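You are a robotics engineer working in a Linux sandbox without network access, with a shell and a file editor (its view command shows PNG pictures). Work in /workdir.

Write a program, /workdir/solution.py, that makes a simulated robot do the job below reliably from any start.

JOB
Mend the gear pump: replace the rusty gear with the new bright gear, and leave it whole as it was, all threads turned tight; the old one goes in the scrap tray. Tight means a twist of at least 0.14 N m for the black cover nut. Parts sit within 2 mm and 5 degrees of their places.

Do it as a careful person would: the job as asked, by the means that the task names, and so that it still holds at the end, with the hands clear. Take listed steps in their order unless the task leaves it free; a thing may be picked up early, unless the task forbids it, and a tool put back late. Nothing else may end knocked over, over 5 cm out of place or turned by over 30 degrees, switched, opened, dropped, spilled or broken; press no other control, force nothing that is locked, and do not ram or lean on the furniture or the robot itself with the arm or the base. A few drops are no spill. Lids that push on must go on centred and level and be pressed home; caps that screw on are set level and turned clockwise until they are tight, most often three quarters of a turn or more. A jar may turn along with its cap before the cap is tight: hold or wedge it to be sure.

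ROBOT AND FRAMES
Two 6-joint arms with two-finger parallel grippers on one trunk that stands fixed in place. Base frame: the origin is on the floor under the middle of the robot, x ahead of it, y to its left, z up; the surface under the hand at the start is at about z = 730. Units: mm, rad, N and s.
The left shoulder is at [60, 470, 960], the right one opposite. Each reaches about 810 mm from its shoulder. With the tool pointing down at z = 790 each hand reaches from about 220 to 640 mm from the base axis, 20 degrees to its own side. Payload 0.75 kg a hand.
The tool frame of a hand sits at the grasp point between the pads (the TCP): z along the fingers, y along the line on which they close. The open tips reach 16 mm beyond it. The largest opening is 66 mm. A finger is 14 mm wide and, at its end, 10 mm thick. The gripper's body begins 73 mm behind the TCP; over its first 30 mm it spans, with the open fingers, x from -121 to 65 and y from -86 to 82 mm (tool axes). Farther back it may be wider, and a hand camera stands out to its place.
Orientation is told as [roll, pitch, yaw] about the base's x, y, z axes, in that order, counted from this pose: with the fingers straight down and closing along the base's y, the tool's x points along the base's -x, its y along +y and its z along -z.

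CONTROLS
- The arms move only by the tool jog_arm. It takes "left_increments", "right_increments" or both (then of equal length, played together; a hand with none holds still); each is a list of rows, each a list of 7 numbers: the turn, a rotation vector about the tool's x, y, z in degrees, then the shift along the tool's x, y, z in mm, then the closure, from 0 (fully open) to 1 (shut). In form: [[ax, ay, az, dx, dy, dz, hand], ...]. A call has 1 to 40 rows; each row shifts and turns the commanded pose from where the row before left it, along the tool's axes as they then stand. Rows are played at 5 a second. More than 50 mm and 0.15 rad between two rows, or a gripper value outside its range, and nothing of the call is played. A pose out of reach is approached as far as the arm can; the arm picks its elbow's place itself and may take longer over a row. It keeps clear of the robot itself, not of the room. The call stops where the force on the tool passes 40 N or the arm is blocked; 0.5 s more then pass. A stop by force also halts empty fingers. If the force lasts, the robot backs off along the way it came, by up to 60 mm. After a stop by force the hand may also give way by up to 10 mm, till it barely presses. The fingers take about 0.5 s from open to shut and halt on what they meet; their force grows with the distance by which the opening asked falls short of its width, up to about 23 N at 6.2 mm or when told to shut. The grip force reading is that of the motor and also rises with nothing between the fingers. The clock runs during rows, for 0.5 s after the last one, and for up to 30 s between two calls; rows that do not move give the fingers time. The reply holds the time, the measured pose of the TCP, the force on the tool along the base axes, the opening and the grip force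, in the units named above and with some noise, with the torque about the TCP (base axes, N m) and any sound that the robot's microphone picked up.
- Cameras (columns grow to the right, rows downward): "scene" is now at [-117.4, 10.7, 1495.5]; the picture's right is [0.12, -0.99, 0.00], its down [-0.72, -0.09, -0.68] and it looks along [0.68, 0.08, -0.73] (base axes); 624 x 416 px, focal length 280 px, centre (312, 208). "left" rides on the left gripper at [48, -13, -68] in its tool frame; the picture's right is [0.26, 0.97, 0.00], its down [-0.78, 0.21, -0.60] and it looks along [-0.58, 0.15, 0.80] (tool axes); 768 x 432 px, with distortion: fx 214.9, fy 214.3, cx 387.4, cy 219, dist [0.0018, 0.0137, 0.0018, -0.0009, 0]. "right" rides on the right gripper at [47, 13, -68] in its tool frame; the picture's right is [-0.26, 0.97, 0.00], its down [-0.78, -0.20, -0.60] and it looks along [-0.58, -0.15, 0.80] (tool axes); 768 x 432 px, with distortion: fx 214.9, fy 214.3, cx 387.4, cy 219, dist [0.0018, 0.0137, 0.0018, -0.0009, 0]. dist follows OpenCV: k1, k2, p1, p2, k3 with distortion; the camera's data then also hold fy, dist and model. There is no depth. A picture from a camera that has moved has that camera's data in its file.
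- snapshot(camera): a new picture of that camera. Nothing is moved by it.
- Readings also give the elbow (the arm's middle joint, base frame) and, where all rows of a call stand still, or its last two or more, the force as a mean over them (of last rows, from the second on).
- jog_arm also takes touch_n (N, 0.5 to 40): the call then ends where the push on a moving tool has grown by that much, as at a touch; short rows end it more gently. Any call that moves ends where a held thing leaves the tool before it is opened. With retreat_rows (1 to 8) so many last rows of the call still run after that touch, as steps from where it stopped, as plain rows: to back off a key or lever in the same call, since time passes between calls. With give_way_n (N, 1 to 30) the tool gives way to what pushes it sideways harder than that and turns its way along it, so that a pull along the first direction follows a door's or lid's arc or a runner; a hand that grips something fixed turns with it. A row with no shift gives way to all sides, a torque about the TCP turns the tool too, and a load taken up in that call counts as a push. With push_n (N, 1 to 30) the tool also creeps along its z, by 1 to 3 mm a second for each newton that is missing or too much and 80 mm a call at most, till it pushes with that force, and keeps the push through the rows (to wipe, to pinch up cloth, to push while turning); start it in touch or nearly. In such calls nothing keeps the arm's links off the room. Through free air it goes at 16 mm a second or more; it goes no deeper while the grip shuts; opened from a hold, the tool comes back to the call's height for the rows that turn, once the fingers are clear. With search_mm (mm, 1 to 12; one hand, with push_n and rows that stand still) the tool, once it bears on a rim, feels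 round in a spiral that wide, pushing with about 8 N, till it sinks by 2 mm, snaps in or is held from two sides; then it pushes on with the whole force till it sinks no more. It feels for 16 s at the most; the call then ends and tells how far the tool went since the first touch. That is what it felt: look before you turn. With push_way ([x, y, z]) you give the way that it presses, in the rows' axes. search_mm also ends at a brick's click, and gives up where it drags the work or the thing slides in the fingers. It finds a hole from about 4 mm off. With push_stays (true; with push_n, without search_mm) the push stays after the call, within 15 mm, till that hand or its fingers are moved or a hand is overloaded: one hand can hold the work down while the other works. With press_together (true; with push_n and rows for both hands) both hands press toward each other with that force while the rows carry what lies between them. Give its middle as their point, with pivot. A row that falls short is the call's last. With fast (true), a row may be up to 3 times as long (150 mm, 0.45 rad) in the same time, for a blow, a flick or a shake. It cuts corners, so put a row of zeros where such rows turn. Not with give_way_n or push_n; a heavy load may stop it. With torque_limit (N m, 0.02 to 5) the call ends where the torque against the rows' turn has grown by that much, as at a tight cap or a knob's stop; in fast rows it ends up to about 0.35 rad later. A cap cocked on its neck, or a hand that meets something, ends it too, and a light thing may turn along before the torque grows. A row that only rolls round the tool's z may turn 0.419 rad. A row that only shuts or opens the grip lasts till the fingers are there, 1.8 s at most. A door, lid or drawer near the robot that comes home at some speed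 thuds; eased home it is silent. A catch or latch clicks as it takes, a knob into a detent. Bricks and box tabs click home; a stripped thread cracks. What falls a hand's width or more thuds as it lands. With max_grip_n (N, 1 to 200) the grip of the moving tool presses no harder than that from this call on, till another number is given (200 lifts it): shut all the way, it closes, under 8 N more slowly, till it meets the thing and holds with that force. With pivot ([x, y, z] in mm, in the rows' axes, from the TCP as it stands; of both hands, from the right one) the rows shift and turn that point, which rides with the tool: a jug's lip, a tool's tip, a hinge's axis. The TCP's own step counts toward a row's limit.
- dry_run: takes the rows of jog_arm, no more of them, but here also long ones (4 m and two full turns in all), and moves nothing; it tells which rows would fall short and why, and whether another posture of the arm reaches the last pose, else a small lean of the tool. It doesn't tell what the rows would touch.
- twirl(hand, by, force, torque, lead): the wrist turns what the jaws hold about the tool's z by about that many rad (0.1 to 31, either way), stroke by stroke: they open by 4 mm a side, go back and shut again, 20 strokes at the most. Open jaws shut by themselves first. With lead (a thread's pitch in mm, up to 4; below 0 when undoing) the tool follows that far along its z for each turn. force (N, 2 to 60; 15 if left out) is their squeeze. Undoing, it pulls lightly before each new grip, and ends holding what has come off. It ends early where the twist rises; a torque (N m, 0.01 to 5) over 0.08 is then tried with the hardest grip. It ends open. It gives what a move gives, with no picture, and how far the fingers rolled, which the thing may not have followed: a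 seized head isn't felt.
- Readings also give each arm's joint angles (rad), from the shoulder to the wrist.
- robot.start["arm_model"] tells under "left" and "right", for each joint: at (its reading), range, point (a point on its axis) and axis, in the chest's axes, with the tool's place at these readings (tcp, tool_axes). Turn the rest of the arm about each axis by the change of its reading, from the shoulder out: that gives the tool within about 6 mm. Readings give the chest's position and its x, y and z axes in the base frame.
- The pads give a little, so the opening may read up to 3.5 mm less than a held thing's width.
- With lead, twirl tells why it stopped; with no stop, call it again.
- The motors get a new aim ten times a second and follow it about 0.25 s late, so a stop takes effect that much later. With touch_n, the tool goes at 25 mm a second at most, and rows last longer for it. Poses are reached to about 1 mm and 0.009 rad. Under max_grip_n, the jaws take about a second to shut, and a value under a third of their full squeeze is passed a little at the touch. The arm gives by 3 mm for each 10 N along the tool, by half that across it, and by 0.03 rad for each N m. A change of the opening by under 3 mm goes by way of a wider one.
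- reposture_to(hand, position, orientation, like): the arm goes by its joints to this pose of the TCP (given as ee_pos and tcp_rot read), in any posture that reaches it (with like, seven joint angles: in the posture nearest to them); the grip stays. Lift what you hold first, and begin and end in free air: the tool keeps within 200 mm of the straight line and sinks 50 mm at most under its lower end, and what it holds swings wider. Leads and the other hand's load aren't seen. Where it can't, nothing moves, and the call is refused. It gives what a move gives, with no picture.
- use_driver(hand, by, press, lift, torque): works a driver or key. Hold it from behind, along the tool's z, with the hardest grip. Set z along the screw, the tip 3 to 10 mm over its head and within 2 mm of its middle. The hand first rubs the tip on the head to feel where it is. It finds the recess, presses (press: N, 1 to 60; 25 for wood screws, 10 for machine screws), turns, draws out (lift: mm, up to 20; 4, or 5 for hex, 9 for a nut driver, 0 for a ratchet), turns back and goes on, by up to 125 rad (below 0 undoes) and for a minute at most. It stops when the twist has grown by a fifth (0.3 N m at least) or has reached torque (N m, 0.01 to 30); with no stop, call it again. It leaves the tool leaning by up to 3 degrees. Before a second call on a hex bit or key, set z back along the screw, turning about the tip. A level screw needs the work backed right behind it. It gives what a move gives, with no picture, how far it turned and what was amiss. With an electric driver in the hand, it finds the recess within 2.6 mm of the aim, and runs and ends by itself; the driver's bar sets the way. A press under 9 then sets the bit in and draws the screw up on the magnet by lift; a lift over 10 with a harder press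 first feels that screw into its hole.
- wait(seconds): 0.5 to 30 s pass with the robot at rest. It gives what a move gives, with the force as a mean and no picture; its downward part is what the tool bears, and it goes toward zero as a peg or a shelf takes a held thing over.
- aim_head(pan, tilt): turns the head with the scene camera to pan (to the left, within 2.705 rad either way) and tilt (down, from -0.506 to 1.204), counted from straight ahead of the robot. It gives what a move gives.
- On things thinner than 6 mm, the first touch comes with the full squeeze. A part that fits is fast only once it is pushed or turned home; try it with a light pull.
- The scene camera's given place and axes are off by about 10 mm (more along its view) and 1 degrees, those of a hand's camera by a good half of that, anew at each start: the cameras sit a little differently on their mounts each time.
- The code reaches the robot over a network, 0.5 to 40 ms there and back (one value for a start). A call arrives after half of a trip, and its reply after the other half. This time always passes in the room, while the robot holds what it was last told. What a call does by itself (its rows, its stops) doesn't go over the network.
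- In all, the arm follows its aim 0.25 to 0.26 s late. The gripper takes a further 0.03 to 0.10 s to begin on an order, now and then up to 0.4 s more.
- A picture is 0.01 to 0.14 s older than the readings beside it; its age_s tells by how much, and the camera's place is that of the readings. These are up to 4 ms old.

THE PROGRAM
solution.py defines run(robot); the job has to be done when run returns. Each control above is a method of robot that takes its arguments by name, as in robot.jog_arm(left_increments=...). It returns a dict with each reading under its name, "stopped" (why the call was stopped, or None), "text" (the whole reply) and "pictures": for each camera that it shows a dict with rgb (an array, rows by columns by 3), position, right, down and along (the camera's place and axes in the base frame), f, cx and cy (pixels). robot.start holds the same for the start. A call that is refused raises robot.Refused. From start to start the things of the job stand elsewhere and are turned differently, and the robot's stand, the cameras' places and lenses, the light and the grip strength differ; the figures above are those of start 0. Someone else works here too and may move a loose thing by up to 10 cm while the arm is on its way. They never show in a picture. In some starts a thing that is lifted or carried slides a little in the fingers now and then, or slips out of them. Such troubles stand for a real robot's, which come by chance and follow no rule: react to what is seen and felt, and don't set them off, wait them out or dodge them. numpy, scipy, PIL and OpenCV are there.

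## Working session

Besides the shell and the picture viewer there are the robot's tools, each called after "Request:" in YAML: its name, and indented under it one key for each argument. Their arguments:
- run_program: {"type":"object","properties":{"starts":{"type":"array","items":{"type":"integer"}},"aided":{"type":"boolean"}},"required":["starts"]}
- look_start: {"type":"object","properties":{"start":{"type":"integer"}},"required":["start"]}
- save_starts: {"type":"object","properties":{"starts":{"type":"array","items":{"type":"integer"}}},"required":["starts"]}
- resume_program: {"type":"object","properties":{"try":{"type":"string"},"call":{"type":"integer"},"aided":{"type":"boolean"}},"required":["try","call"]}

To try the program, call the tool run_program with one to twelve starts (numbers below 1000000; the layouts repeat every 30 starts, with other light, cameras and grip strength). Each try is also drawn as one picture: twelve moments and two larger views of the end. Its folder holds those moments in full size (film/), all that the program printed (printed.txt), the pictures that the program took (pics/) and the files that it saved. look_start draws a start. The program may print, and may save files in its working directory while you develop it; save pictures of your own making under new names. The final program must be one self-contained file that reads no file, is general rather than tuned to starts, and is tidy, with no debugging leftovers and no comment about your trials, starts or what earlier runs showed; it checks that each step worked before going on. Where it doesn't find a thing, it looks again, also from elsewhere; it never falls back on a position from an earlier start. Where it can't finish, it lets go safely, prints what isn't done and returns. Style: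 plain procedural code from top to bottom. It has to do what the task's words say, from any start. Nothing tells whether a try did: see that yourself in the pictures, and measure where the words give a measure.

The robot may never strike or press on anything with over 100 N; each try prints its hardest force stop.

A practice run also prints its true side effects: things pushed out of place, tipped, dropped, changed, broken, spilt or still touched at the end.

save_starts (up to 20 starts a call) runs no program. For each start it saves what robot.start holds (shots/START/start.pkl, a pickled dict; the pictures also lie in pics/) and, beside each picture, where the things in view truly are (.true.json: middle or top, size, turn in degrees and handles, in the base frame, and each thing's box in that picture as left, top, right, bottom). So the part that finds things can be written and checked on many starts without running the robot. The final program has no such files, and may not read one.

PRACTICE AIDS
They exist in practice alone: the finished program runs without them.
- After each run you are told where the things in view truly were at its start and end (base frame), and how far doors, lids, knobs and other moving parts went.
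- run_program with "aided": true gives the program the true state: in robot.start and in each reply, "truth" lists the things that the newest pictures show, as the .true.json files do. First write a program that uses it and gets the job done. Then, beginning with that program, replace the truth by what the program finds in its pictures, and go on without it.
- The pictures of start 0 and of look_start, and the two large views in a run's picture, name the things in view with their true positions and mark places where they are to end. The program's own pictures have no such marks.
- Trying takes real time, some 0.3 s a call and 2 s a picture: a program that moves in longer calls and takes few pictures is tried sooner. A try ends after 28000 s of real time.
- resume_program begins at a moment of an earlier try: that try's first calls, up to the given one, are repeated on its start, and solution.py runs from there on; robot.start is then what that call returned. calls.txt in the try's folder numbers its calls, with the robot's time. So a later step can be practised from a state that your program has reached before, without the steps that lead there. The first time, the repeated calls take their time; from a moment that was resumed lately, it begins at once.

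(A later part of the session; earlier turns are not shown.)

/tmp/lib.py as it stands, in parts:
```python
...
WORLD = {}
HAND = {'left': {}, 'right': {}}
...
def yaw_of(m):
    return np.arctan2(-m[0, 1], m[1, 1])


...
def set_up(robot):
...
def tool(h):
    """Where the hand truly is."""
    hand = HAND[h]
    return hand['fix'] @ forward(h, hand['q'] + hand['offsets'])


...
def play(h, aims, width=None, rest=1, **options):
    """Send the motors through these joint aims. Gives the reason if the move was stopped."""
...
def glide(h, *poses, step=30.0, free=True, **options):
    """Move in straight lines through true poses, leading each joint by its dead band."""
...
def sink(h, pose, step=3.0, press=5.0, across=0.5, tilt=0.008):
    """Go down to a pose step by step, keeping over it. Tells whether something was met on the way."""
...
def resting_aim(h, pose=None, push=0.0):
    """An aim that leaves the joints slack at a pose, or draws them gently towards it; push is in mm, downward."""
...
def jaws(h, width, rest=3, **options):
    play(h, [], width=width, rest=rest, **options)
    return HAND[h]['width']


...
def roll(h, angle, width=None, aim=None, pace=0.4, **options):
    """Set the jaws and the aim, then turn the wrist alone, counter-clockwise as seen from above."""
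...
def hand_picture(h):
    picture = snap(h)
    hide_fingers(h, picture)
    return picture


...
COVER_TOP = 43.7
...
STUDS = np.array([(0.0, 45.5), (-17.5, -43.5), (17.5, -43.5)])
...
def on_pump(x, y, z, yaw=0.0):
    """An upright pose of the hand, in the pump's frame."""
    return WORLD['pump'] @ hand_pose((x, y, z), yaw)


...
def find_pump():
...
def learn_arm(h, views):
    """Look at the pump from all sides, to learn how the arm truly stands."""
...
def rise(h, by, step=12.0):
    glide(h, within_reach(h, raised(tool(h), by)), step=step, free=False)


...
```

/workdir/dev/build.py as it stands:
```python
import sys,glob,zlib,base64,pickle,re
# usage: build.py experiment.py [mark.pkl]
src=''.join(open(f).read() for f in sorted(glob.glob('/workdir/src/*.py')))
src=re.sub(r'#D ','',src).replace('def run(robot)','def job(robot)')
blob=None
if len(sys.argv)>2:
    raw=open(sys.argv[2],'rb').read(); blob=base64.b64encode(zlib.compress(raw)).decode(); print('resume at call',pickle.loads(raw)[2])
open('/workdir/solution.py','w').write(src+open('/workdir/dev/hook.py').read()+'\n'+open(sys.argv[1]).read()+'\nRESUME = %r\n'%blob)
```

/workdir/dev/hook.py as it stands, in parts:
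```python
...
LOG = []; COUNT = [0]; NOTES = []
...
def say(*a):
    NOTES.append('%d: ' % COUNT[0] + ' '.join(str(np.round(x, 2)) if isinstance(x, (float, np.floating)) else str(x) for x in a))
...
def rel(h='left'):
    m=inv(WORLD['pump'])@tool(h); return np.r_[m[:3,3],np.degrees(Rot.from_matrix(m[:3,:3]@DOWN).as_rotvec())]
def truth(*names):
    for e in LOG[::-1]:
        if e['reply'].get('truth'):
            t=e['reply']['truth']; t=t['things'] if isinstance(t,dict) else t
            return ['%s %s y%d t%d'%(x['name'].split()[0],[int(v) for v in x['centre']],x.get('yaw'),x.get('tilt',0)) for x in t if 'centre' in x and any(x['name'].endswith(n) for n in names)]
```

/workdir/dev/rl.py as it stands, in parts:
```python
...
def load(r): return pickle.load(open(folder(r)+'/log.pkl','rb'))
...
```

```bash
cd /workdir; python dev/rl.py 019_start2 59 65 right | cut -c1-230; echo;  python dev/rl.py 019_start2 186 195 left | cut -c1-230; echo; python dev/rl.py 019_start4 206 215 left | cut -c1-230;  echo; python dev/rl.py 019_start16 100 116 left | cut -c1-230; grep -n -A3 "^109" runs/019_start16/notes.txt | cut -c1-200; grep -B4 -A2 LOST runs/019_start[24]/notes.txt | cut -c1-220
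```

```text
59 jog_a play 2 P [434.6 -94.  780.7] [-0.1 -0.2 51.7] F [-3.0, -2.3, 1.1] T [-0.05, 0.09, -0.01] w 53.9 0.0   
60 jog_a play 2 P [435.2 -94.9 777. ] [-0.1 -0.1 51.5] F [-3.3, -2.9, 1.3] T [-0.11, 0.05, 0.02] w 53.9 0.1   
61 jog_a play 2 P [437.  -92.7 774.4] [ 0.2 -0.6 51.4] F [0.5, 0.8, 1.5] T [-0.11, 0.06, 0.0] w 53.9 0.0   
62 jog_a play 2 P [436.7 -92.4 775.2] [ 0.2 -0.5 51.3] F [-4.0, -2.6, -0.8] T [0.1, -0.1, -0.03] w 53.9 0.0   
63 jog_a play 3 P [437.4 -92.7 775.7] [ 0.  -0.6 51.4] F [-3.4, -3.4, -0.5] T [0.05, -0.09, 0.0] w 35.8 32.8   
64 jog_a play 4 P [440.4 -90.2 800.3] [ 0.6 -1.4 51.2] F [-3.4, -2.0, -0.3] T [0.05, -0.09, 0.0] w 0.0 25.7  stopped in row 4 (right hand): the held thing left the tool; the commanded pose is now the measured one ['stopped in row 
65 jog_a play 3 P [441.2 -91.  800.3] [ 0.3 -1.5 51.3] F [-2.0, -2.3, -1.2] T [0.1, -0.09, -0.02] w 54.0 0.1   

186 jog_a play 2 P [319.8 256.  761. ] [ -0.3  -0.1 -36.6] F [-1.5, 1.4, 2.6] T [0.07, 0.11, 0.05] w 54.0 0.0   
187 jog_a play 2 P [321.  255.6 757.7] [ -0.1  -0.5 -36.4] F [-1.7, 1.5, 1.5] T [0.01, 0.0, 0.03] w 54.0 0.0   
188 jog_a play 2 P [320.  255.  755.3] [ -0.1  -0.4 -36.2] F [-2.0, 0.8, 1.6] T [-0.09, -0.12, -0.01] w 54.0 0.0   
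189 jog_a play 2 P [319.1 255.8 753.6] [  0.   -0.1 -36.2] F [-0.7, 0.8, 2.0] T [0.09, 0.13, -0.02] w 54.0 0.2   
190 jog_a play 2 P [319.2 256.  753.6] [  0.1  -0.1 -36.4] F [-1.0, 0.3, -1.4] T [-0.06, -0.01, 0.06] w 54.0 0.0   
191 jog_a play 3 P [319.7 255.9 753.8] [  0.1  -0.2 -36.1] F [-1.6, 1.3, 0.1] T [-0.07, -0.06, 0.02] w 37.3 33.0   
192 jog_a play 4 P [318.9 255.9 766.6] [  0.1   0.  -36.3] F [1.6, -1.1, -5.7] T [-0.08, -0.13, -0.06] w 37.3 33.4   
193 snap left
194 jog_a play 13 P [318.9 228.4 863.5] [  0.3   0.2 -17.5] F [3.3, -4.4, -0.1] T [0.0, 0.18, 0.05] w 0.1 23.8  stopped in row 9 (left hand): the held thing left the tool; the commanded pose is now the measured one ['stopped in ro
195 jog_a play 8 P [318.  231.2 838.8] [-0.6 -0.5  0.1] F [1.6, -1.3, 1.6] T [0.13, 0.11, -0.03] w 66.0 0.1   

206 jog_a play 2 P [367.2 248.9 759.9] [  0.   -0.6 -35.9] F [-0.5, 1.0, 2.0] T [0.07, 0.09, 0.01] w 54.0 0.1   
207 jog_a play 2 P [367.  249.3 757.3] [  0.1  -0.5 -35.9] F [-1.2, 1.4, 2.3] T [0.06, 0.13, 0.02] w 54.0 0.1   
208 jog_a play 2 P [367.3 249.1 755.8] [  0.1  -0.6 -35.9] F [-0.8, 1.5, 2.7] T [0.08, 0.1, 0.01] w 54.0 0.1   
209 jog_a play 2 P [367.1 249.2 752.8] [  0.1  -0.5 -35.9] F [-1.7, 0.6, 2.1] T [0.06, 0.14, 0.04] w 54.0 0.1   
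210 jog_a play 2 P [367.  249.7 752.8] [  0.2  -0.4 -35.9] F [-2.1, 1.3, -1.3] T [-0.09, -0.06, 0.01] w 54.0 0.0   
211 jog_a play 3 P [367.9 248.9 753.1] [  0.2  -0.7 -35.8] F [-1.8, 1.6, -0.2] T [-0.1, -0.05, 0.0] w 37.4 30.4   
212 jog_a play 4 P [367.6 248.8 766.7] [  0.2  -0.6 -35.7] F [1.9, -1.6, -5.6] T [-0.05, -0.1, -0.02] w 37.4 30.4   
213 snap left
214 jog_a play 13 P [367.1 254.7 866.9] [  0.1  -0.2 -27.1] F [-1.6, 1.7, 1.0] T [0.06, 0.11, 0.01] w 0.0 23.6  stopped in row 8 (left hand): the held thing left the tool; the commanded pose is now the measured one ['stopped in ro
215 jog_a play 9 P [367.1 252.3 833.9] [-0.2 -0.7 -0.6] F [0.8, -1.1, 2.6] T [0.14, 0.09, -0.04] w 65.9 0.0   

100 jog_a play 2 P [284.8  40.7 751.1] [  0.4   0.1 -58.8] F [-0.5, 0.2, -0.9] T [-0.08, 0.03, 0.01] w 53.6 0.1   
101 jog_a play 3 P [285.6  41.1 751.1] [  0.4   0.1 -58.8] F [0.6, -2.3, 0.3] T [0.11, 0.02, -0.03] w 37.3 32.9   
102 jog_a play 4 P [286.2  42.3 764.6] [  0.6   0.4 -58.7] F [0.4, -0.8, -5.1] T [-0.11, -0.06, -0.01] w 37.3 33.1   
103 snap left
104 jog_a play 16 P [322.2 214.8 867.3] [-0.2 -0.2  1. ] F [4.2, -4.4, -2.4] T [0.04, 0.14, -0.01] w 37.3 33.2   
105 snap left
106 jog_a play 24 P [320.4 212.6 837. ] [-0.2 -0.1 -0. ] F [3.3, -3.4, -3.7] T [0.1, 0.05, -0.03] w 37.3 32.9   
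107 snap left
108 jog_a play 7 P [320.3 202.5 770.8] [-0.1  0.5  0.1] F [1.0, 0.7, 10.6] T [0.24, 0.09, 0.02] w 37.3 33.1   
109 snap left
110 jog_a play 2 P [320.3 202.5 770.7] [0.  0.3 0.1] F [-2.9, 2.7, 12.3] T [-0.18, -0.14, 0.05] w 37.3 33.1   
111 jog_a play 2 P [320.3 202.5 770.7] [0.  0.3 0. ] F [-4.2, 3.1, 16.4] T [-0.07, -0.15, 0.1] w 37.3 32.8   
112 jog_a play 2 P [320.4 202.3 771.1] [0.  0.4 0. ] F [-1.7, 2.2, -1.1] T [-0.1, -0.08, 0.03] w 37.3 32.9   
113 jog_a play 3 P [320.9 202.8 771.1] [0.2 0.3 0.4] F [-0.6, -0.7, 0.2] T [0.07, 0.12, -0.01] w 54.4 0.0   
114 jog_a play 6 P [321.8 201.8 815.1] [0.1 0.5 0.2] F [0.9, -0.3, -3.7] T [-0.1, -0.13, 0.0] w 54.4 0.1   
115 jog_a play 5 P [322.9 201.7 830.9] [-0.1 -0.   0.2] F [2.9, -3.0, -3.3] T [-0.08, -0.09, 0.03] w 66.0 0.0   
116 snap left
35:109: load new gear None None None
36-111: set down new gear [ 0.74 -1.23 19.77 -0.42 -0.3   0.07]
37-116: sight new gear [(-99, array([322.66, 202.97, 729.92,   0.71]))] ['bright [317, 200, 744] y18 t0']
38-118: sight new gear [(-95, array([322.77, 203.02, 730.02,   0.63]))] ['bright [317, 200, 744] y18 t0']
runs/019_start2/notes.txt-46: meet [274.   -50.   729.72]
runs/019_start2/notes.txt-48: sight new gear [(-86, array([436.74, -91.84, 751.94,  33.36]))] ['bright [444, -81, 764] y-92 t0']
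runs/019_start2/notes.txt-50: sight new gear [(-96, array([435.74, -94.15, 751.9 ,  33.44]))] ['bright [444, -81, 764] y-92 t0']
runs/019_start2/notes.txt-61: at grip new gear [-1.23 -1.49 -0.46 -0.42  0.48  0.09]
runs/019_start2/notes.txt:64: LOST new gear ['bright [448, -80, 764] y-101 t0']
runs/019_start2/notes.txt-68: sight new gear [(-96, array([440.44, -93.21, 751.06,  23.48]))] ['bright [448, -80, 764] y-101 t0']
runs/019_start2/notes.txt-70: sight new gear [(-99, array([440.09, -94.15, 751.53,  23.44]))] ['bright [448, -80, 764] y-101 t0']
--
runs/019_start2/notes.txt-175: sight new gear [(-93, array([319.56, 255.75, 730.85,  -0.39]))] ['bright [316, 261, 744] y19 t0']
runs/019_start2/notes.txt-189: at grip new gear [ 0.49 -0.08 -0.78 -0.02  0.08 -0.19]
runs/019_start2/notes.txt-193: load new gear 0.95 [-0.46 -0.33 -0.47] [-1.46  0.08 23.62]
runs/019_start2/notes.txt-193: picked True
runs/019_start2/notes.txt:194: LOST new gear ['bright [321, 266, 744] y19 t0']
runs/019_start2/notes.txt-196: sight new gear [(-67, array([324.52, 261.07, 730.24,  -0.05]))] ['bright [321, 266, 744] y19 t0']
runs/019_start2/notes.txt-198: sight new gear [(-94, array([324.13, 260.96, 729.93,  -0.1 ]))] ['bright [321, 266, 744] y19 t0']
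--
runs/019_start4/notes.txt-195: sight new gear [(-93, array([367.41, 249.33, 730.02,  -0.12]))] ['bright [365, 251, 744] y90 t0']
runs/019_start4/notes.txt-209: at grip new gear [ 0.32  0.12 -0.74  0.07  0.52 -0.18]
runs/019_start4/notes.txt-213: load new gear 0.93 [-0.22 -0.88 -0.07] [-0.43  0.18 23.06]
runs/019_start4/notes.txt-213: picked True
runs/019_start4/notes.txt:214: LOST new gear ['bright [360, 242, 744] y91 t0']
runs/019_start4/notes.txt-216: sight new gear [(-84, array([361.27, 239.29, 729.98,   0.61]))] ['bright [360, 242, 744] y91 t0']
runs/019_start4/notes.txt-218: sight new gear [(-92, array([362.24, 240.41, 730.01,   0.51]))] ['bright [360, 242, 744] y91 t0']
```

```bash
cd /workdir; cat > /tmp/lay.py <<'E'
import json,glob,numpy as np
for s in range(30):
    T={}
    for f in glob.glob(f'shots/{s}/pics/*.true.json'):
        d=json.load(open(f)); d=d['things'] if isinstance(d,dict) else d
        for x in d:
            if 'centre' in x: T[x['name']]=x
    if s==0: print({k:(v['centre'],v.get('yaw')) for k,v in T.items()})
    g=[v for k,v in T.items() if 'bright' in k and v['centre'][2]<770]; t=[v for k,v in T.items() if 'tray' in k]; c=[v for k,v in T.items() if k.endswith('gold') or 'cover' in k and 'nut' not in k]
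    n=[v['centre'][:2]+[v.get('yaw')] for k,v in T.items() if 'nut' in k]
    D=lambda p:(int(np.hypot(p[0]-60,p[1]-470)),int(np.hypot(p[0]-60,p[1]+470)))
    print(s,'gear',g and (g[0]['centre'][:2],D(g[0]['centre'])),'tray',t and (t[0]['centre'][:2],D(t[0]['centre'])),n)
E
python /tmp/lay.py
```

```text
{'bright gear': ([484.0, -128.0, 764.0], -99.0), 'blue gear housing': ([425.0, 70.0, 792.0], -90.0), 'gold pump cover': ([425.0, 70.0, 814.0], -90.0), 'black cover nut': ([442.0, 27.0, 827.0], -90.0), 'yellow nut driver': ([495.0, 230.0, 804.0], -90.0), 'scrap tray': ([334.0, -110.0, 744.0], 162.0), 'forged piston': ([315.0, -341.0, 791.0], -90.0), 'gear carton': ([484.0, -128.0, 740.0], -99.0), 'black guide plate': ([293.0, 478.0, 764.0], -90.0)}
0 gear ([484.0, -128.0], (733, 544)) tray ([334.0, -110.0], (641, 452)) [[442.0, 27.0, -90.0], [495.0, 230.0, -90.0]]
1 gear ([407.0, -144.0], (705, 476)) tray ([328.0, 8.0], (534, 548)) [[442.0, 27.0, -90.0], [495.0, 230.0, -90.0]]
2 gear ([444.0, -81.0], (671, 546)) tray ([309.0, -153.0], (670, 403)) [[442.0, 27.0, -90.0], [495.0, 230.0, -90.0]]
3 gear ([553.0, 39.0], (654, 708)) tray ([410.0, -31.0], (611, 561)) [[457.0, 127.0, -90.0], [545.0, 330.0, -90.0]]
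4 gear ([417.0, -73.0], (649, 533)) tray ([575.0, -168.0], (819, 597)) [[457.0, 77.0, -90.0], [545.0, 280.0, -90.0]]
5 gear ([441.0, -162.0], (737, 489)) tray ([266.0, -136.0], (640, 392)) [[407.0, 27.0, -90.0], [495.0, 230.0, -90.0]]
6 gear ([475.0, -93.0], (699, 560)) tray ([273.0, -126.0], (632, 404)) [[442.0, 27.0, -90.0], [495.0, 230.0, -90.0]]
7 gear ([521.0, -64.0], (705, 614)) tray ([326.0, -78.0], (609, 473)) [[442.0, 27.0, -90.0], [495.0, 230.0, -90.0]]
8 gear ([441.0, -87.0], (674, 540)) tray ([302.0, -140.0], (656, 409)) [[442.0, 27.0, -90.0], [495.0, 230.0, -90.0]]
9 gear ([500.0, -129.0], (743, 556)) tray ([312.0, -56.0], (583, 484)) [[492.0, 27.0, -90.0], [545.0, 230.0, -90.0]]
10 gear ([462.0, -58.0], (663, 575)) tray ([265.0, -79.0], (586, 441)) [[442.0, 27.0, -90.0], [495.0, 230.0, -90.0]]
11 gear ([506.0, -58.0], (691, 607)) tray ([277.0, -77.0], (588, 448)) [[407.0, 27.0, -90.0], [495.0, 230.0, -90.0]]
12 gear ([504.0, -35.0], (672, 621)) tray ([384.0, -86.0], (643, 502)) [[475.0, 166.0, -90.0], [545.0, 280.0, -90.0]]
13 gear ([490.0, -140.0], (746, 542)) tray ([291.0, -27.0], (548, 499)) [[442.0, 27.0, -90.0], [495.0, 230.0, -90.0]]
14 gear ([418.0, -117.0], (687, 502)) tray ([326.0, 7.0], (533, 546)) [[442.0, 77.0, -90.0], [495.0, 280.0, -90.0]]
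15 gear ([490.0, -50.0], (674, 601)) tray ([352.0, -34.0], (582, 524)) [[442.0, 77.0, -90.0], [495.0, 280.0, -90.0]]
16 gear ([533.0, -61.0], (711, 625)) tray ([307.0, -74.0], (597, 466)) [[442.0, 27.0, -90.0], [495.0, 230.0, -90.0]]
17 gear ([434.0, -61.0], (649, 554)) tray ([292.0, 13.0], (512, 535)) [[442.0, 77.0, -90.0], [495.0, 280.0, -90.0]]
18 gear ([443.0, -150.0], (728, 499)) tray ([324.0, -104.0], (631, 451)) [[442.0, 27.0, -90.0], [495.0, 230.0, -90.0]]
19 gear ([483.0, -134.0], (737, 540)) tray ([355.0, -181.0], (714, 412)) [[442.0, 27.0, -90.0], [495.0, 230.0, -90.0]]
20 gear ([439.0, -98.0], (682, 531)) tray ([310.0, -70.0], (595, 471)) [[442.0, 27.0, -90.0], [495.0, 230.0, -90.0]]
21 gear ([465.0, -138.0], (730, 523)) tray ([333.0, -137.0], (665, 430)) [[407.0, 27.0, -90.0], [495.0, 230.0, -90.0]]
22 gear ([444.0, -166.0], (742, 489)) tray ([281.0, -35.0], (551, 487)) [[442.0, 27.0, -90.0], [495.0, 230.0, -90.0]]
23 gear ([426.0, -109.0], (684, 514)) tray ([317.0, -141.0], (662, 417)) [[407.0, 27.0, -90.0], [495.0, 230.0, -90.0]]
24 gear ([431.0, -120.0], (696, 510)) tray ([310.0, -114.0], (635, 435)) [[407.0, 27.0, -90.0], [495.0, 230.0, -90.0]]
25 gear ([473.0, -19.0], (640, 611)) tray ([298.0, 54.0], (479, 575)) [[492.0, 77.0, -90.0], [545.0, 280.0, -90.0]]
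26 gear ([452.0, -100.0], (691, 539)) tray ([309.0, -163.0], (680, 395)) [[442.0, 27.0, -90.0], [495.0, 230.0, -90.0]]
27 gear ([485.0, -79.0], (694, 577)) tray ([330.0, -89.0], (620, 466)) [[407.0, 27.0, -90.0], [495.0, 230.0, -90.0]]
28 gear ([455.0, -113.0], (704, 532)) tray ([302.0, -125.0], (642, 421)) [[407.0, 27.0, -90.0], [495.0, 230.0, -90.0]]
29 gear ([434.0, -95.0], (677, 529)) tray ([273.0, -38.0], (550, 481)) [[442.0, 77.0, -90.0], [495.0, 280.0, -90.0]]
```

```bash
cd /workdir; cat > /tmp/lay.py <<'E'
import json,glob,numpy as np,collections
C=collections.Counter()
for s in range(30):
    d=json.load(open(glob.glob(f'shots/{s}/pics/*scene.true.json')[0])); d=d['things'] if isinstance(d,dict) else d
    c=[x for x in d if x['name']=='gold pump cover'][0]
    C[tuple(sorted((round((x['centre'][0]-c['centre'][0])/3)*3,round((x['centre'][1]-c['centre'][1])/3)*3,x['yaw']) for x in d if x['name'].endswith('cover nut')))+(c['yaw'],)]+=1
    if s==0: print([x for x in d if 'nut' in x['name'] or 'tray' in x['name']])
print(C)
E
python /tmp/lay.py; cat runs/016_start0/printed.txt | tail -30 | cut -c1-400; python dev/rl.py 015_start0 36 60 | cut -c1-170
```

```text
[{'name': 'black cover nut', 'centre': [425.0, 116.0, 827.0], 'size': [13.0, 15.0, 11.0], 'yaw': -90.0, 'tilt': 0, 'foot_top_z': [821.0, 832.0]}, {'name': 'black cover nut', 'centre': [407.0, 27.0, 827.0], 'size': [13.0, 15.0, 11.0], 'yaw': -90.0, 'tilt': 0, 'foot_top_z': [821.0, 832.0]}, {'name': 'black cover nut', 'centre': [442.0, 27.0, 827.0], 'size': [13.0, 15.0, 11.0], 'yaw': -90.0, 'tilt': 0, 'foot_top_z': [821.0, 832.0]}, {'name': 'scrap tray', 'top': [334.0, -110.0, 734.0], 'size': [104.0, 84.0], 'yaw': 162.0}, {'name': 'yellow nut driver', 'centre': [495.0, 230.0, 804.0], 'size': [29.0, 29.0, 148.0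], 'yaw': -90.0, 'tilt': 0, 'foot_top_z': [730.0, 878.0], 'box': [256, 190, 267, 216]}, {'name': 'scrap tray', 'centre': [334.0, -110.0, 744.0], 'size': [110.0, 90.0, 28.0], 'yaw': 162.0, 'tilt': 0, 'foot_top_z': [730.0, 758.0], 'box': [346, 247, 385, 289]}]
Counter({((-18, -42, -90.0), (0, 45, -90.0), (18, -42, -90.0), -90.0): 11, ((-18, -45, -90.0), (0, 45, -90.0), (18, -45, -90.0), -90.0): 9, ((-18, -42, -90.0), (0, 45, -90.0), -90.0): 5, ((-18, -45, -90.0), (0, 45, -90.0), -90.0): 4, ((0, 45, -90.0), -90.0): 1})
calls 310 cpu 4
36 jog_a roll 18 P [429.2 119.  841.6] [ -0.3   0.4 179.9] F [-2.2, 1.3, -0.2] T [-0.06, -0.09, 0.02] w 22.4 0.1   
37 jog_a roll 18 P [428.8 118.9 842.1] [ -0.3  -0.1 119.8] F [0.2, -1.0, 1.1] T [-0.03, 0.03, 0.0] w 12.2 22.2   
38 jog_a roll 18 P [428.2 118.9 842.1] [ -0.1   0.2 179.7] F [0.7, -0.7, 0.2] T [0.14, 0.11, -0.01] w 22.5 0.0   
39 jog_a roll 18 P [428.2 119.5 842.6] [  0.   -0.2 119.3] F [-4.7, 2.9, -0.2] T [-0.04, -0.14, -0.03] w 12.6 22.9   
40 jog_a roll 18 P [429.5 117.3 842.6] [ -0.7   0.8 179.5] F [2.5, -2.5, 0.4] T [-0.03, 0.02, 0.01] w 22.4 0.0   
41 jog_a play 2 P [428.2 118.6 842.6] [ -0.1   0.2 179.1] F [2.1, -2.7, -1.1] T [-0.14, -0.08, 0.04] w 22.4 0.0   
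42 jog_a roll 18 P [428.7 119.  843.6] [ -0.3  -0.1 119.1] F [-1.1, 1.5, 1.8] T [-0.03, -0.04, -0.03] w 12.5 22.8   
43 jog_a roll 18 P [428.5 118.5 843.6] [ -0.3   0.3 179.4] F [0.7, -1.3, 0.3] T [0.07, 0.09, 0.01] w 22.5 0.0   
44 jog_a roll 18 P [428.9 118.9 844.2] [ -0.3  -0.1 119.1] F [3.5, -2.9, 4.9] T [0.2, 0.14, -0.02] w 12.3 22.5   
45 jog_a play 2 P [428.9 118.9 844.2] [ -0.3  -0.1 119.3] F [-0.6, -0.3, -3.4] T [-0.12, -0.18, -0.06] w 12.3 23.1   
46 jog_a play 2 P [428.9 118.9 844.2] [ -0.3  -0.1 119.3] F [3.2, -2.9, -4.0] T [0.15, 0.07, -0.02] w 12.3 23.3   
47 jog_a play 2 P [428.8 118.4 845.2] [ -0.4   0.1 119.3] F [3.8, -3.7, -6.5] T [0.21, 0.05, -0.02] w 12.3 22.3   
48 jog_a play 2 P [428.8 118.4 845.2] [ -0.4   0.1 119.2] F [0.9, -1.2, -10.4] T [-0.15, -0.06, 0.02] w 12.3 23.1   
49 jog_a play 2 P [428.6 118.3 845.2] [ -0.3   0.1 119.3] F [1.0, -1.0, 2.5] T [0.16, 0.18, 0.02] w 12.3 22.7   
50 jog_a roll 18 P [428.4 118.4 843.6] [ -0.2   0.4 179.3] F [-0.6, 1.7, -0.2] T [-0.02, -0.14, -0.02] w 22.4 0.0   
51 jog_a roll 18 P [429.3 119.  845.2] [ -0.4  -0.2 119.2] F [1.6, -3.3, 0.7] T [0.15, 0.07, -0.03] w 12.0 23.5   
52 jog_a play 2 P [428.7 119.  845.2] [ -0.3  -0.1 119.3] F [-2.0, 2.0, -10.0] T [-0.15, -0.21, -0.04] w 12.0 23.0   
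53 jog_a play 2 P [428.7 119.  845.2] [ -0.3  -0.1 119.3] F [2.6, -0.4, 0.9] T [0.15, 0.12, 0.04] w 12.0 22.6   
54 jog_a roll 18 P [429.3 118.4 845.2] [ -0.6   0.4 179.5] F [-1.5, 0.9, -0.2] T [-0.06, -0.09, -0.02] w 22.4 0.1   
55 jog_a roll 18 P [428.8 119.6 845.2] [ -0.1   0.1 119.5] F [0.2, -0.3, 0.1] T [0.06, 0.04, -0.01] w 12.3 22.8   
56 jog_a play 2 P [428.  118.9 846. ] [  0.1   0.  119.5] F [-2.6, 2.5, -1.9] T [-0.12, -0.11, -0.03] w 12.3 22.3   
57 jog_a play 2 P [428.3 118.6 846. ] [ -0.1   0.1 119.5] F [0.4, -1.4, -2.6] T [-0.06, -0.05, 0.01] w 12.3 22.8   
58 jog_a play 2 P [428.3 118.6 846. ] [ -0.1   0.1 119.5] F [3.8, -4.4, -1.2] T [0.11, 0.1, -0.04] w 12.3 23.2   
59 jog_a play 2 P [428.5 118.5 847. ] [ -0.2   0.1 119.5] F [1.7, -2.7, -3.2] T [-0.09, -0.1, -0.03] w 12.3 23.1   
60 jog_a play 2 P [428.7 117.7 850.1] [ -0.6   0.3 119.6] F [2.4, -2.2, -3.0] T [0.01, -0.04, -0.02] w 12.3 22.9   
```

```bash
cd /workdir; cat > dev/e15.py <<'E'
def over(k,z,yaw=None):
    return on_pump(*STUDS[k],z,yaw_of(inv(WORLD['pump'])@tool('left')) if yaw is None else yaw)
def tell(tag,st=None):
    H=HAND['left']; r=LOG[-1]['reply']
    say(tag,'yaw',rel()[5].round(1),'q5',np.degrees(H['q'][5]).round(1),'lag',np.degrees(H['aim'][5]-H['q'][5]).round(1),'Tz',H['torque'][2],'w',H['width'],H['squeeze'],'z',rel()[2].round(1),st or '',[l for l in r['text'].split('\n') if 'heard' in l] or '')
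def main(robot):
    set_up(robot); WORLD.update({'on pump': {'housing', 'cover'}, 'parts': {}}); find_pump()
    learn_arm('left', [(-35, 0, 96, 0), (-60, 60, 66, -0.8), (-5, 60, 61, -1.57), (-70, 10, 46, 0), (-10, 30, 46, 0.2), (-25, -20, 56, 0.8), (0, -30, 51, 1.57), (0, -20, 46, -0.4)])
    h='left'; z=COVER_TOP+18.5
    for k in range(3):
        glide(h,over(k,z+35,0),width=24); glide(h,over(k,z+12,0),step=12); sink(h,over(k,z,0)); play(h,[resting_aim(h)]); jaws(h,0); tell('gripped')
        if k==0:
            for i in range(12): roll(h,0.03); tell('loosen')
            roll(h,1.0); roll(h,-1.0); tell('back')
            for i in range(45): st=roll(h,-0.04); tell('tighten',st)
        if k==1:
            roll(h,1.5); tell('loose'); st=roll(h,-2.5,torque_limit=0.2); tell('fast limit',st)
            for lim in (0.15,0.2,0.25,0.3):
                play(h,[resting_aim(h)]); tell('rest'); st=roll(h,-0.6,pace=0.03,torque_limit=lim); tell('slow %s'%lim,st)
            play(h,[resting_aim(h)]); 
            for i in range(10): roll(h,0.02); tell('loosen')
            st=roll(h,-1.0,pace=0.05,torque_limit=0.2); tell('again',st)
        if k==2:
            roll(h,1.5); tell('loose'); st=roll(h,-3.5); tell('fast',st)
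        play(h,[resting_aim(h)]); jaws(h,24); hand_picture(h); say(truth('nut')); rise(h,35)
E
python dev/build.py dev/e15.py
```

```text
(no output)
```

Request:
run_program:
  starts: [1,2]
  aided: true

```text
start 1: the program ran to its end; ended at 166 s after 141 calls; force stops 0; side effects: none; picture: runs/020_start1/film.png
truly, at the start (base frame, mm): bright gear middle [407.0, -144.0, 764.0], turned -78.0 degrees; blue gear housing middle [425.0, 71.0, 792.0], turned -90.0 degrees; gold pump cover middle [425.0, 71.0, 814.0], turned -90.0 degrees; black cover nut middle [425.0, 116.0, 827.0], turned -90.0 degrees; black cover nut middle [407.0, 27.0, 827.0], turned -90.0 degrees; black cover nut middle [442.0, 27.0, 827.0], turned -90.0 degrees; scrap tray top [328.0, 8.0, 734.0], turned 90.0 degrees; scrap tray middle [328.0, 8.0, 744.0], turned 90.0 degrees; gear carton middle [407.0, -144.0, 740.0], turned -78.0 degrees; yellow nut driver middle [495.0, 230.0, 804.0], turned -90.0 degrees; forged piston middle [315.0, -341.0, 791.0], turned -90.0 degrees; gear pump leaflet middle [695.0, 55.0, 863.0], turned -83.0 degrees; black guide plate middle [293.0, 478.0, 764.0], turned -90.0 degrees
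truly, at the end (base frame, mm): bright gear middle [407.0, -144.0, 764.0], turned -78.0 degrees; blue gear housing middle [425.0, 71.0, 792.0], turned -90.0 degrees; gold pump cover middle [425.0, 71.0, 814.0], turned -90.0 degrees; black cover nut middle [425.0, 116.0, 827.0], turned -113.0 degrees; black cover nut middle [407.0, 27.0, 827.0], turned -112.0 degrees; black cover nut middle [442.0, 27.0, 827.0], turned -116.0 degrees; scrap tray top [328.0, 8.0, 734.0], turned 90.0 degrees; forged piston middle [315.0, -341.0, 791.0], turned -90.0 degrees; scrap tray middle [328.0, 8.0, 744.0], turned 90.0 degrees; yellow nut driver middle [495.0, 230.0, 804.0], turned -90.0 degrees; gear carton middle [407.0, -144.0, 740.0], turned -78.0 degrees; gear pump leaflet middle [695.0, 55.0, 863.0], turned -83.0 degrees; red pin button middle [315.0, -447.0, 747.0], turned 90.0 degrees; steel wrist pin middle [315.0, -495.0, 769.0], turned 90.0 degrees
calls 141 cpu 5

start 2: the program ran to its end; ended at 175 s after 146 calls; force stops 0; side effects: none; picture: runs/020_start2/film.png
truly, at the start (base frame, mm): bright gear middle [444.0, -81.0, 764.0], turned -92.0 degrees; blue gear housing middle [425.0, 70.0, 792.0], turned -90.0 degrees; gold pump cover middle [425.0, 70.0, 814.0], turned -90.0 degrees; black cover nut middle [425.0, 116.0, 827.0], turned -90.0 degrees; black cover nut middle [407.0, 27.0, 827.0], turned -90.0 degrees; black cover nut middle [442.0, 27.0, 827.0], turned -90.0 degrees; scrap tray top [309.0, -153.0, 734.0], turned -101.0 degrees; yellow nut driver middle [495.0, 230.0, 804.0], turned -90.0 degrees; scrap tray middle [309.0, -153.0, 744.0], turned -101.0 degrees; gear carton middle [444.0, -81.0, 740.0], turned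 -92.0 degrees; forged piston middle [315.0, -341.0, 791.0], turned -90.0 degrees; gear pump leaflet middle [660.0, -3.0, 863.0], turned -87.0 degrees; black guide plate middle [293.0, 478.0, 764.0], turned -90.0 degrees; rocker stud middle [285.0, 538.0, 761.0], turned 90.0 degrees; red pin button middle [315.0, -447.0, 747.0], turned 90.0 degrees; rocker stud middle [285.0, 574.0, 761.0], turned 90.0 degrees
truly, at the end (base frame, mm): bright gear middle [444.0, -81.0, 764.0], turned -92.0 degrees; blue gear housing middle [425.0, 70.0, 792.0], turned -90.0 degrees; gold pump cover middle [425.0, 70.0, 814.0], turned -90.0 degrees; black cover nut middle [425.0, 116.0, 827.0], turned -113.0 degrees; black cover nut middle [407.0, 27.0, 827.0], turned -112.0 degrees; black cover nut middle [442.0, 27.0, 827.0], turned -116.0 degrees; scrap tray top [309.0, -153.0, 734.0], turned -101.0 degrees; gear carton middle [444.0, -81.0, 740.0], turned -92.0 degrees; forged piston middle [315.0, -341.0, 791.0], turned -90.0 degrees; yellow nut driver middle [495.0, 230.0, 804.0], turned -90.0 degrees; gear pump leaflet middle [660.0, -3.0, 863.0], turned -87.0 degrees; red pin button middle [315.0, -447.0, 747.0], turned 90.0 degrees; steel wrist pin middle [315.0, -495.0, 769.0], turned 90.0 degrees; scrap tray middle [309.0, -153.0, 744.0], turned -101.0 degrees
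calls 146 cpu 5
```

```bash
cd /workdir; grep -v view runs/020_start1/notes.txt | cut -c1-200; grep -v view runs/020_start2/notes.txt | tail -32 | cut -c1-200
```

```text
10: fingers left 0.83 [ 40.8  -10.06 -53.28]
34: gripped yaw 0.2 q5 40.3 lag 0.0 Tz -0.01 w 12.3 32.8 z 61.9  
35: loosen yaw 1.3 q5 41.4 lag 0.6 Tz -0.08 w 12.3 32.6 z 61.9  
36: loosen yaw 3.1 q5 43.2 lag 0.5 Tz -0.11 w 12.3 33.4 z 62.2  
37: loosen yaw 4.8 q5 44.9 lag 0.5 Tz -0.08 w 12.3 32.5 z 62.2  
38: loosen yaw 6.5 q5 46.6 lag 0.6 Tz -0.04 w 12.3 32.2 z 62.2  
39: loosen yaw 8.5 q5 48.7 lag 0.2 Tz -0.03 w 12.3 32.9 z 62.2  
40: loosen yaw 10.1 q5 50.3 lag 0.3 Tz -0.05 w 12.3 32.8 z 62.2  
41: loosen yaw 12.0 q5 52.2 lag 0.1 Tz -0.05 w 12.3 33.2 z 62.2  
42: loosen yaw 13.7 q5 53.9 lag 0.1 Tz -0.05 w 12.3 33.3 z 62.2  
43: loosen yaw 15.2 q5 55.4 lag 0.3 Tz -0.03 w 12.3 33.1 z 62.2  
44: loosen yaw 17.1 q5 57.3 lag 0.2 Tz -0.04 w 12.3 33.5 z 62.2  
45: loosen yaw 18.5 q5 58.8 lag 0.4 Tz -0.02 w 12.3 32.8 z 62.2  
46: loosen yaw 20.4 q5 60.7 lag 0.2 Tz -0.01 w 12.3 32.8 z 62.2  
48: back yaw 21.3 q5 61.4 lag -0.5 Tz 0.01 w 12.3 33.2 z 62.2  
49: tighten yaw 18.6 q5 58.7 lag -0.1 Tz 0.01 w 12.3 32.7 z 62.2  
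50: tighten yaw 16.4 q5 56.5 lag -0.2 Tz 0.02 w 12.3 33.4 z 61.9  
51: tighten yaw 13.9 q5 54.0 lag 0.1 Tz 0.03 w 12.3 32.8 z 61.9  
52: tighten yaw 12.1 q5 52.2 lag -0.5 Tz 0.03 w 12.3 32.9 z 61.9  
53: tighten yaw 9.5 q5 49.6 lag -0.2 Tz -0.01 w 12.3 33.0 z 61.9  
54: tighten yaw 7.2 q5 47.3 lag -0.2 Tz 0.04 w 12.3 33.0 z 61.9  
55: tighten yaw 4.9 q5 45.0 lag -0.1 Tz 0.02 w 12.3 33.6 z 61.9  
56: tighten yaw 2.8 q5 42.9 lag -0.3 Tz 0.07 w 12.3 32.5 z 61.9  
57: tighten yaw 0.6 q5 40.7 lag -0.4 Tz 0.08 w 12.3 33.3 z 61.9  
58: tighten yaw -1.6 q5 38.5 lag -0.5 Tz 0.09 w 12.3 32.8 z 61.9  
59: tighten yaw -3.7 q5 36.3 lag -0.6 Tz 0.08 w 12.3 33.2 z 61.9  
60: tighten yaw -6.4 q5 33.7 lag -0.3 Tz 0.09 w 12.3 32.6 z 61.9  
61: tighten yaw -8.1 q5 31.8 lag -0.7 Tz 0.14 w 12.3 33.3 z 61.9  
62: tighten yaw -10.4 q5 29.5 lag -0.7 Tz 0.16 w 12.4 33.2 z 61.9  
63: tighten yaw -12.3 q5 27.6 lag -1.1 Tz 0.23 w 12.4 32.3 z 61.9  
64: tighten yaw -14.6 q5 25.3 lag -1.1 Tz 0.23 w 12.4 32.5 z 61.9  
65: tighten yaw -16.9 q5 23.0 lag -1.0 Tz 0.25 w 12.4 33.3 z 61.9  
66: tighten yaw -19.3 q5 20.8 lag -1.1 Tz 0.29 w 12.0 33.0 z 62.9  
67: tighten yaw -21.4 q5 18.5 lag -1.1 Tz 0.29 w 12.0 33.1 z 62.9  
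68: tighten yaw -23.4 q5 16.7 lag -1.6 Tz 0.36 w 12.1 33.3 z 62.9  
69: tighten yaw -25.7 q5 14.2 lag -1.4 Tz 0.3 w 12.1 33.1 z 62.9  
70: tighten yaw -28.0 q5 11.9 lag -1.4 Tz 0.27 w 12.8 33.5 z 62.9  
71: tighten yaw -30.4 q5 9.5 lag -1.3 Tz 0.32 w 12.8 33.5 z 62.9  
72: tighten yaw -32.8 q5 7.3 lag -1.4 Tz 0.27 w 12.9 33.0 z 62.9  
73: tighten yaw -35.2 q5 4.8 lag -1.2 Tz 0.23 w 13.2 33.2 z 62.9  
74: tighten yaw -37.8 q5 2.2 lag -0.9 Tz 0.24 w 13.2 32.6 z 62.9  
75: tighten yaw -39.7 q5 0.3 lag -1.3 Tz 0.25 w 13.5 33.3 z 62.9  
76: tighten yaw -42.3 q5 -2.4 lag -0.9 Tz 0.23 w 13.6 32.8 z 62.9  
77: tighten yaw -44.5 q5 -4.5 lag -1.0 Tz 0.21 w 13.9 32.8 z 62.9  
78: tighten yaw -46.9 q5 -7.0 lag -0.9 Tz 0.2 w 14.0 32.9 z 62.9  
79: tighten yaw -49.2 q5 -9.2 lag -0.9 Tz 0.16 w 14.0 33.0 z 62.9  
80: tighten yaw -51.5 q5 -11.6 lag -0.9 Tz 0.16 w 14.0 33.4 z 63.2  
81: tighten yaw -54.0 q5 -14.1 lag -0.6 Tz 0.12 w 14.0 32.8 z 63.2  
82: tighten yaw -56.3 q5 -16.4 lag -0.6 Tz 0.13 w 14.0 33.0 z 62.9  
83: tighten yaw -58.7 q5 -18.8 lag -0.5 Tz 0.09 w 14.0 32.7 z 62.9  
84: tighten yaw -61.4 q5 -21.4 lag -0.2 Tz 0.08 w 13.8 33.2 z 62.9  
85: tighten yaw -63.5 q5 -23.6 lag -0.3 Tz 0.07 w 13.7 33.4 z 62.9  
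86: tighten yaw -65.8 q5 -25.9 lag -0.3 Tz 0.02 w 13.6 33.1 z 62.9  
87: tighten yaw -68.2 q5 -28.3 lag -0.2 Tz 0.02 w 13.1 32.9 z 62.9  
88: tighten yaw -70.8 q5 -30.9 lag 0.1 Tz 0.01 w 13.0 32.5 z 62.9  
89: tighten yaw -72.8 q5 -32.9 lag -0.2 Tz -0.05 w 12.9 33.2 z 62.9  
90: tighten yaw -75.4 q5 -35.4 lag 0.1 Tz -0.08 w 12.7 32.6 z 62.9  
91: tighten yaw -77.6 q5 -37.7 lag 0.1 Tz -0.1 w 12.6 33.4 z 62.9  
92: tighten yaw -80.2 q5 -40.2 lag 0.3 Tz -0.09 w 12.6 32.9 z 62.9  
93: tighten yaw -82.1 q5 -42.1 lag -0.1 Tz -0.01 w 12.2 33.1 z 62.9  
96: ['black [425, 116, 827] y-113 t0', 'black [407, 27, 827] y-90 t0', 'black [442, 27, 827] y-90 t0']
105: gripped yaw 0.0 q5 48.1 lag 0.0 Tz 0.0 w 12.0 33.1 z 61.0  
106: loose yaw 86.0 q5 134.2 lag -0.1 Tz -0.01 w 12.0 33.2 z 61.0  
107: fast limit yaw -20.2 q5 28.1 lag 0.0 Tz -0.27 w 12.3 32.8 z 60.4 stopped in row 7 (left hand): the torque grew by the amount asked; the commanded pose is now the measured one 
108: rest yaw -19.7 q5 28.4 lag -0.3 Tz -0.16 w 12.3 32.8 z 60.4  
109: slow 0.15 yaw -22.8 q5 25.4 lag 0.0 Tz -0.05 w 12.2 33.0 z 60.6 stopped in row 4 (left hand): the torque grew by the amount asked; the commanded pose is now the measured one 
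110: rest yaw -22.6 q5 25.6 lag -0.2 Tz -0.07 w 12.2 32.9 z 61.1  
111: slow 0.2 yaw -23.9 q5 24.3 lag 0.0 Tz 0.0 w 12.3 32.7 z 60.8 stopped in row 4 (left hand): the torque grew by the amount asked; the commanded pose is now the measured one 
112: rest yaw -23.6 q5 24.6 lag -0.3 Tz 0.04 w 12.3 32.5 z 60.8  
113: slow 0.25 yaw -25.3 q5 22.9 lag 0.0 Tz 0.08 w 12.2 32.7 z 60.2 stopped in row 4 (left hand): the torque grew by the amount asked; the commanded pose is now the measured one 
114: rest yaw -25.0 q5 23.2 lag -0.3 Tz 0.08 w 12.2 33.2 z 61.1  
115: slow 0.3 yaw -59.2 q5 -11.0 lag -0.5 Tz 0.1 w 13.7 33.1 z 61.0  
117: loosen yaw -59.2 q5 -11.0 lag 1.1 Tz -0.13 w 13.7 32.9 z 61.3  
118: loosen yaw -57.8 q5 -9.6 lag 0.9 Tz -0.18 w 13.7 32.8 z 60.7  
119: loosen yaw -56.4 q5 -8.2 lag 0.6 Tz -0.16 w 13.7 33.1 z 60.7  
120: loosen yaw -55.5 q5 -7.3 lag 0.9 Tz -0.15 w 13.7 33.4 z 60.7  
121: loosen yaw -54.5 q5 -6.3 lag 1.0 Tz -0.15 w 13.7 33.0 z 60.7  
122: loosen yaw -53.2 q5 -5.1 lag 1.0 Tz -0.19 w 13.7 33.1 z 61.2  
123: loosen yaw -51.7 q5 -3.3 lag 0.3 Tz -0.08 w 13.7 32.9 z 60.7  
124: loosen yaw -50.8 q5 -2.5 lag 0.7 Tz -0.18 w 13.7 33.0 z 60.7  
125: loosen yaw -49.9 q5 -1.8 lag 1.1 Tz -0.15 w 13.7 33.1 z 60.7  
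126: loosen yaw -48.3 q5 -0.2 lag 0.6 Tz -0.15 w 13.7 33.1 z 60.7  
127: again yaw -83.6 q5 -35.4 lag 0.0 Tz 0.04 w 12.5 32.5 z 61.8 stopped in row 16 (left hand): the torque grew by the amount asked; the commanded pose is now the measured one 
130: ['black [425, 116, 827] y-113 t0', 'black [407, 27, 827] y-112 t0', 'black [442, 27, 827] y-90 t0']
135: gripped yaw 0.2 q5 45.4 lag 0.0 Tz -0.01 w 12.0 33.4 z 63.0  
136: loose yaw 85.8 q5 131.0 lag 0.3 Tz -0.07 w 12.0 33.2 z 64.2  
137: fast yaw -110.1 q5 -65.9 lag 0.0 Tz 0.0 w 0.2 24.4 z 63.7 stopped in row 10 (left hand): the held thing left the tool; the commanded pose is now the measured one 
140: ['black [425, 116, 827] y-113 t0', 'black [407, 27, 827] y-112 t0', 'black [442, 27, 827] y-116 t0']
90: tighten yaw -75.7 q5 -32.6 lag 0.1 Tz -0.05 w 12.8 32.7 z 62.1  
91: tighten yaw -77.8 q5 -34.7 lag -0.1 Tz -0.06 w 12.3 33.2 z 62.1  
92: tighten yaw -80.1 q5 -37.0 lag -0.1 Tz -0.04 w 12.2 33.0 z 62.1  
93: tighten yaw -82.3 q5 -39.0 lag -0.4 Tz 0.01 w 12.3 33.4 z 62.1  
96: ['black [425, 116, 827] y-113 t0', 'black [408, 27, 827] y-90 t0', 'black [443, 27, 827] y-90 t0']
105: gripped yaw 0.1 q5 51.3 lag 0.0 Tz 0.0 w 12.0 32.1 z 64.9  
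106: loose yaw 86.1 q5 137.2 lag 0.0 Tz -0.05 w 12.0 32.9 z 64.9  
107: fast limit yaw -21.5 q5 29.7 lag 0.0 Tz -0.21 w 12.3 33.5 z 64.1 stopped in row 7 (left hand): the torque grew by the amount asked; the commanded pose is now the measured one 
108: rest yaw -20.7 q5 30.5 lag -0.8 Tz -0.18 w 12.1 32.9 z 64.1  
109: slow 0.15 yaw -23.2 q5 27.9 lag 0.0 Tz -0.07 w 12.1 32.9 z 64.1 stopped in row 4 (left hand): the torque grew by the amount asked; the commanded pose is now the measured one 
110: rest yaw -22.8 q5 28.3 lag -0.4 Tz -0.04 w 12.0 32.7 z 64.1  
111: slow 0.2 yaw -23.9 q5 27.2 lag 0.0 Tz -0.03 w 12.1 33.2 z 64.7 stopped in row 3 (left hand): the torque grew by the amount asked; the commanded pose is now the measured one 
112: rest yaw -23.9 q5 27.3 lag -0.1 Tz 0.04 w 12.1 33.4 z 64.7  
113: slow 0.25 yaw -25.9 q5 25.2 lag 0.0 Tz 0.08 w 12.4 32.9 z 64.7 stopped in row 4 (left hand): the torque grew by the amount asked; the commanded pose is now the measured one 
114: rest yaw -25.7 q5 25.4 lag -0.2 Tz 0.06 w 12.4 33.3 z 64.7  
115: slow 0.3 yaw -59.6 q5 -8.5 lag -0.7 Tz 0.06 w 13.9 32.7 z 65.2  
117: loosen yaw -59.4 q5 -8.3 lag 1.0 Tz -0.19 w 13.9 32.8 z 65.2  
118: loosen yaw -58.1 q5 -7.0 lag 0.8 Tz -0.2 w 13.9 33.3 z 65.2  
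119: loosen yaw -56.9 q5 -5.8 lag 0.7 Tz -0.19 w 13.9 32.9 z 65.2  
120: loosen yaw -55.8 q5 -4.7 lag 0.8 Tz -0.19 w 13.9 33.2 z 65.2  
121: loosen yaw -54.8 q5 -3.7 lag 1.0 Tz -0.19 w 13.9 32.5 z 65.5  
122: loosen yaw -53.1 q5 -2.0 lag 0.4 Tz -0.12 w 13.9 32.8 z 64.7  
123: loosen yaw -52.2 q5 -1.1 lag 0.6 Tz -0.18 w 13.9 32.7 z 65.2  
124: loosen yaw -51.1 q5 0.0 lag 0.7 Tz -0.12 w 13.9 32.6 z 65.2  
125: loosen yaw -49.9 q5 1.2 lag 0.6 Tz -0.15 w 13.9 33.1 z 65.5  
126: loosen yaw -48.8 q5 2.3 lag 0.7 Tz -0.12 w 13.9 32.7 z 65.5  
127: again yaw -83.4 q5 -32.3 lag 0.0 Tz -0.01 w 12.2 32.7 z 66.4 stopped in row 15 (left hand): the torque grew by the amount asked; the commanded pose is now the measured one 
130: ['black [425, 116, 827] y-113 t0', 'black [407, 27, 827] y-112 t0', 'black [442, 27, 827] y-90 t0']
140: gripped yaw 0.2 q5 48.7 lag 0.0 Tz -0.03 w 12.3 33.0 z 59.8  
141: loose yaw 85.9 q5 134.4 lag 0.2 Tz -0.05 w 12.3 33.1 z 60.9  
142: fast yaw -113.3 q5 -64.9 lag -1.0 Tz 0.18 w 13.7 32.7 z 60.6  
145: ['black [425, 116, 827] y-113 t0', 'black [407, 27, 827] y-112 t0', 'black [443, 27, 827] y-116 t0']
```

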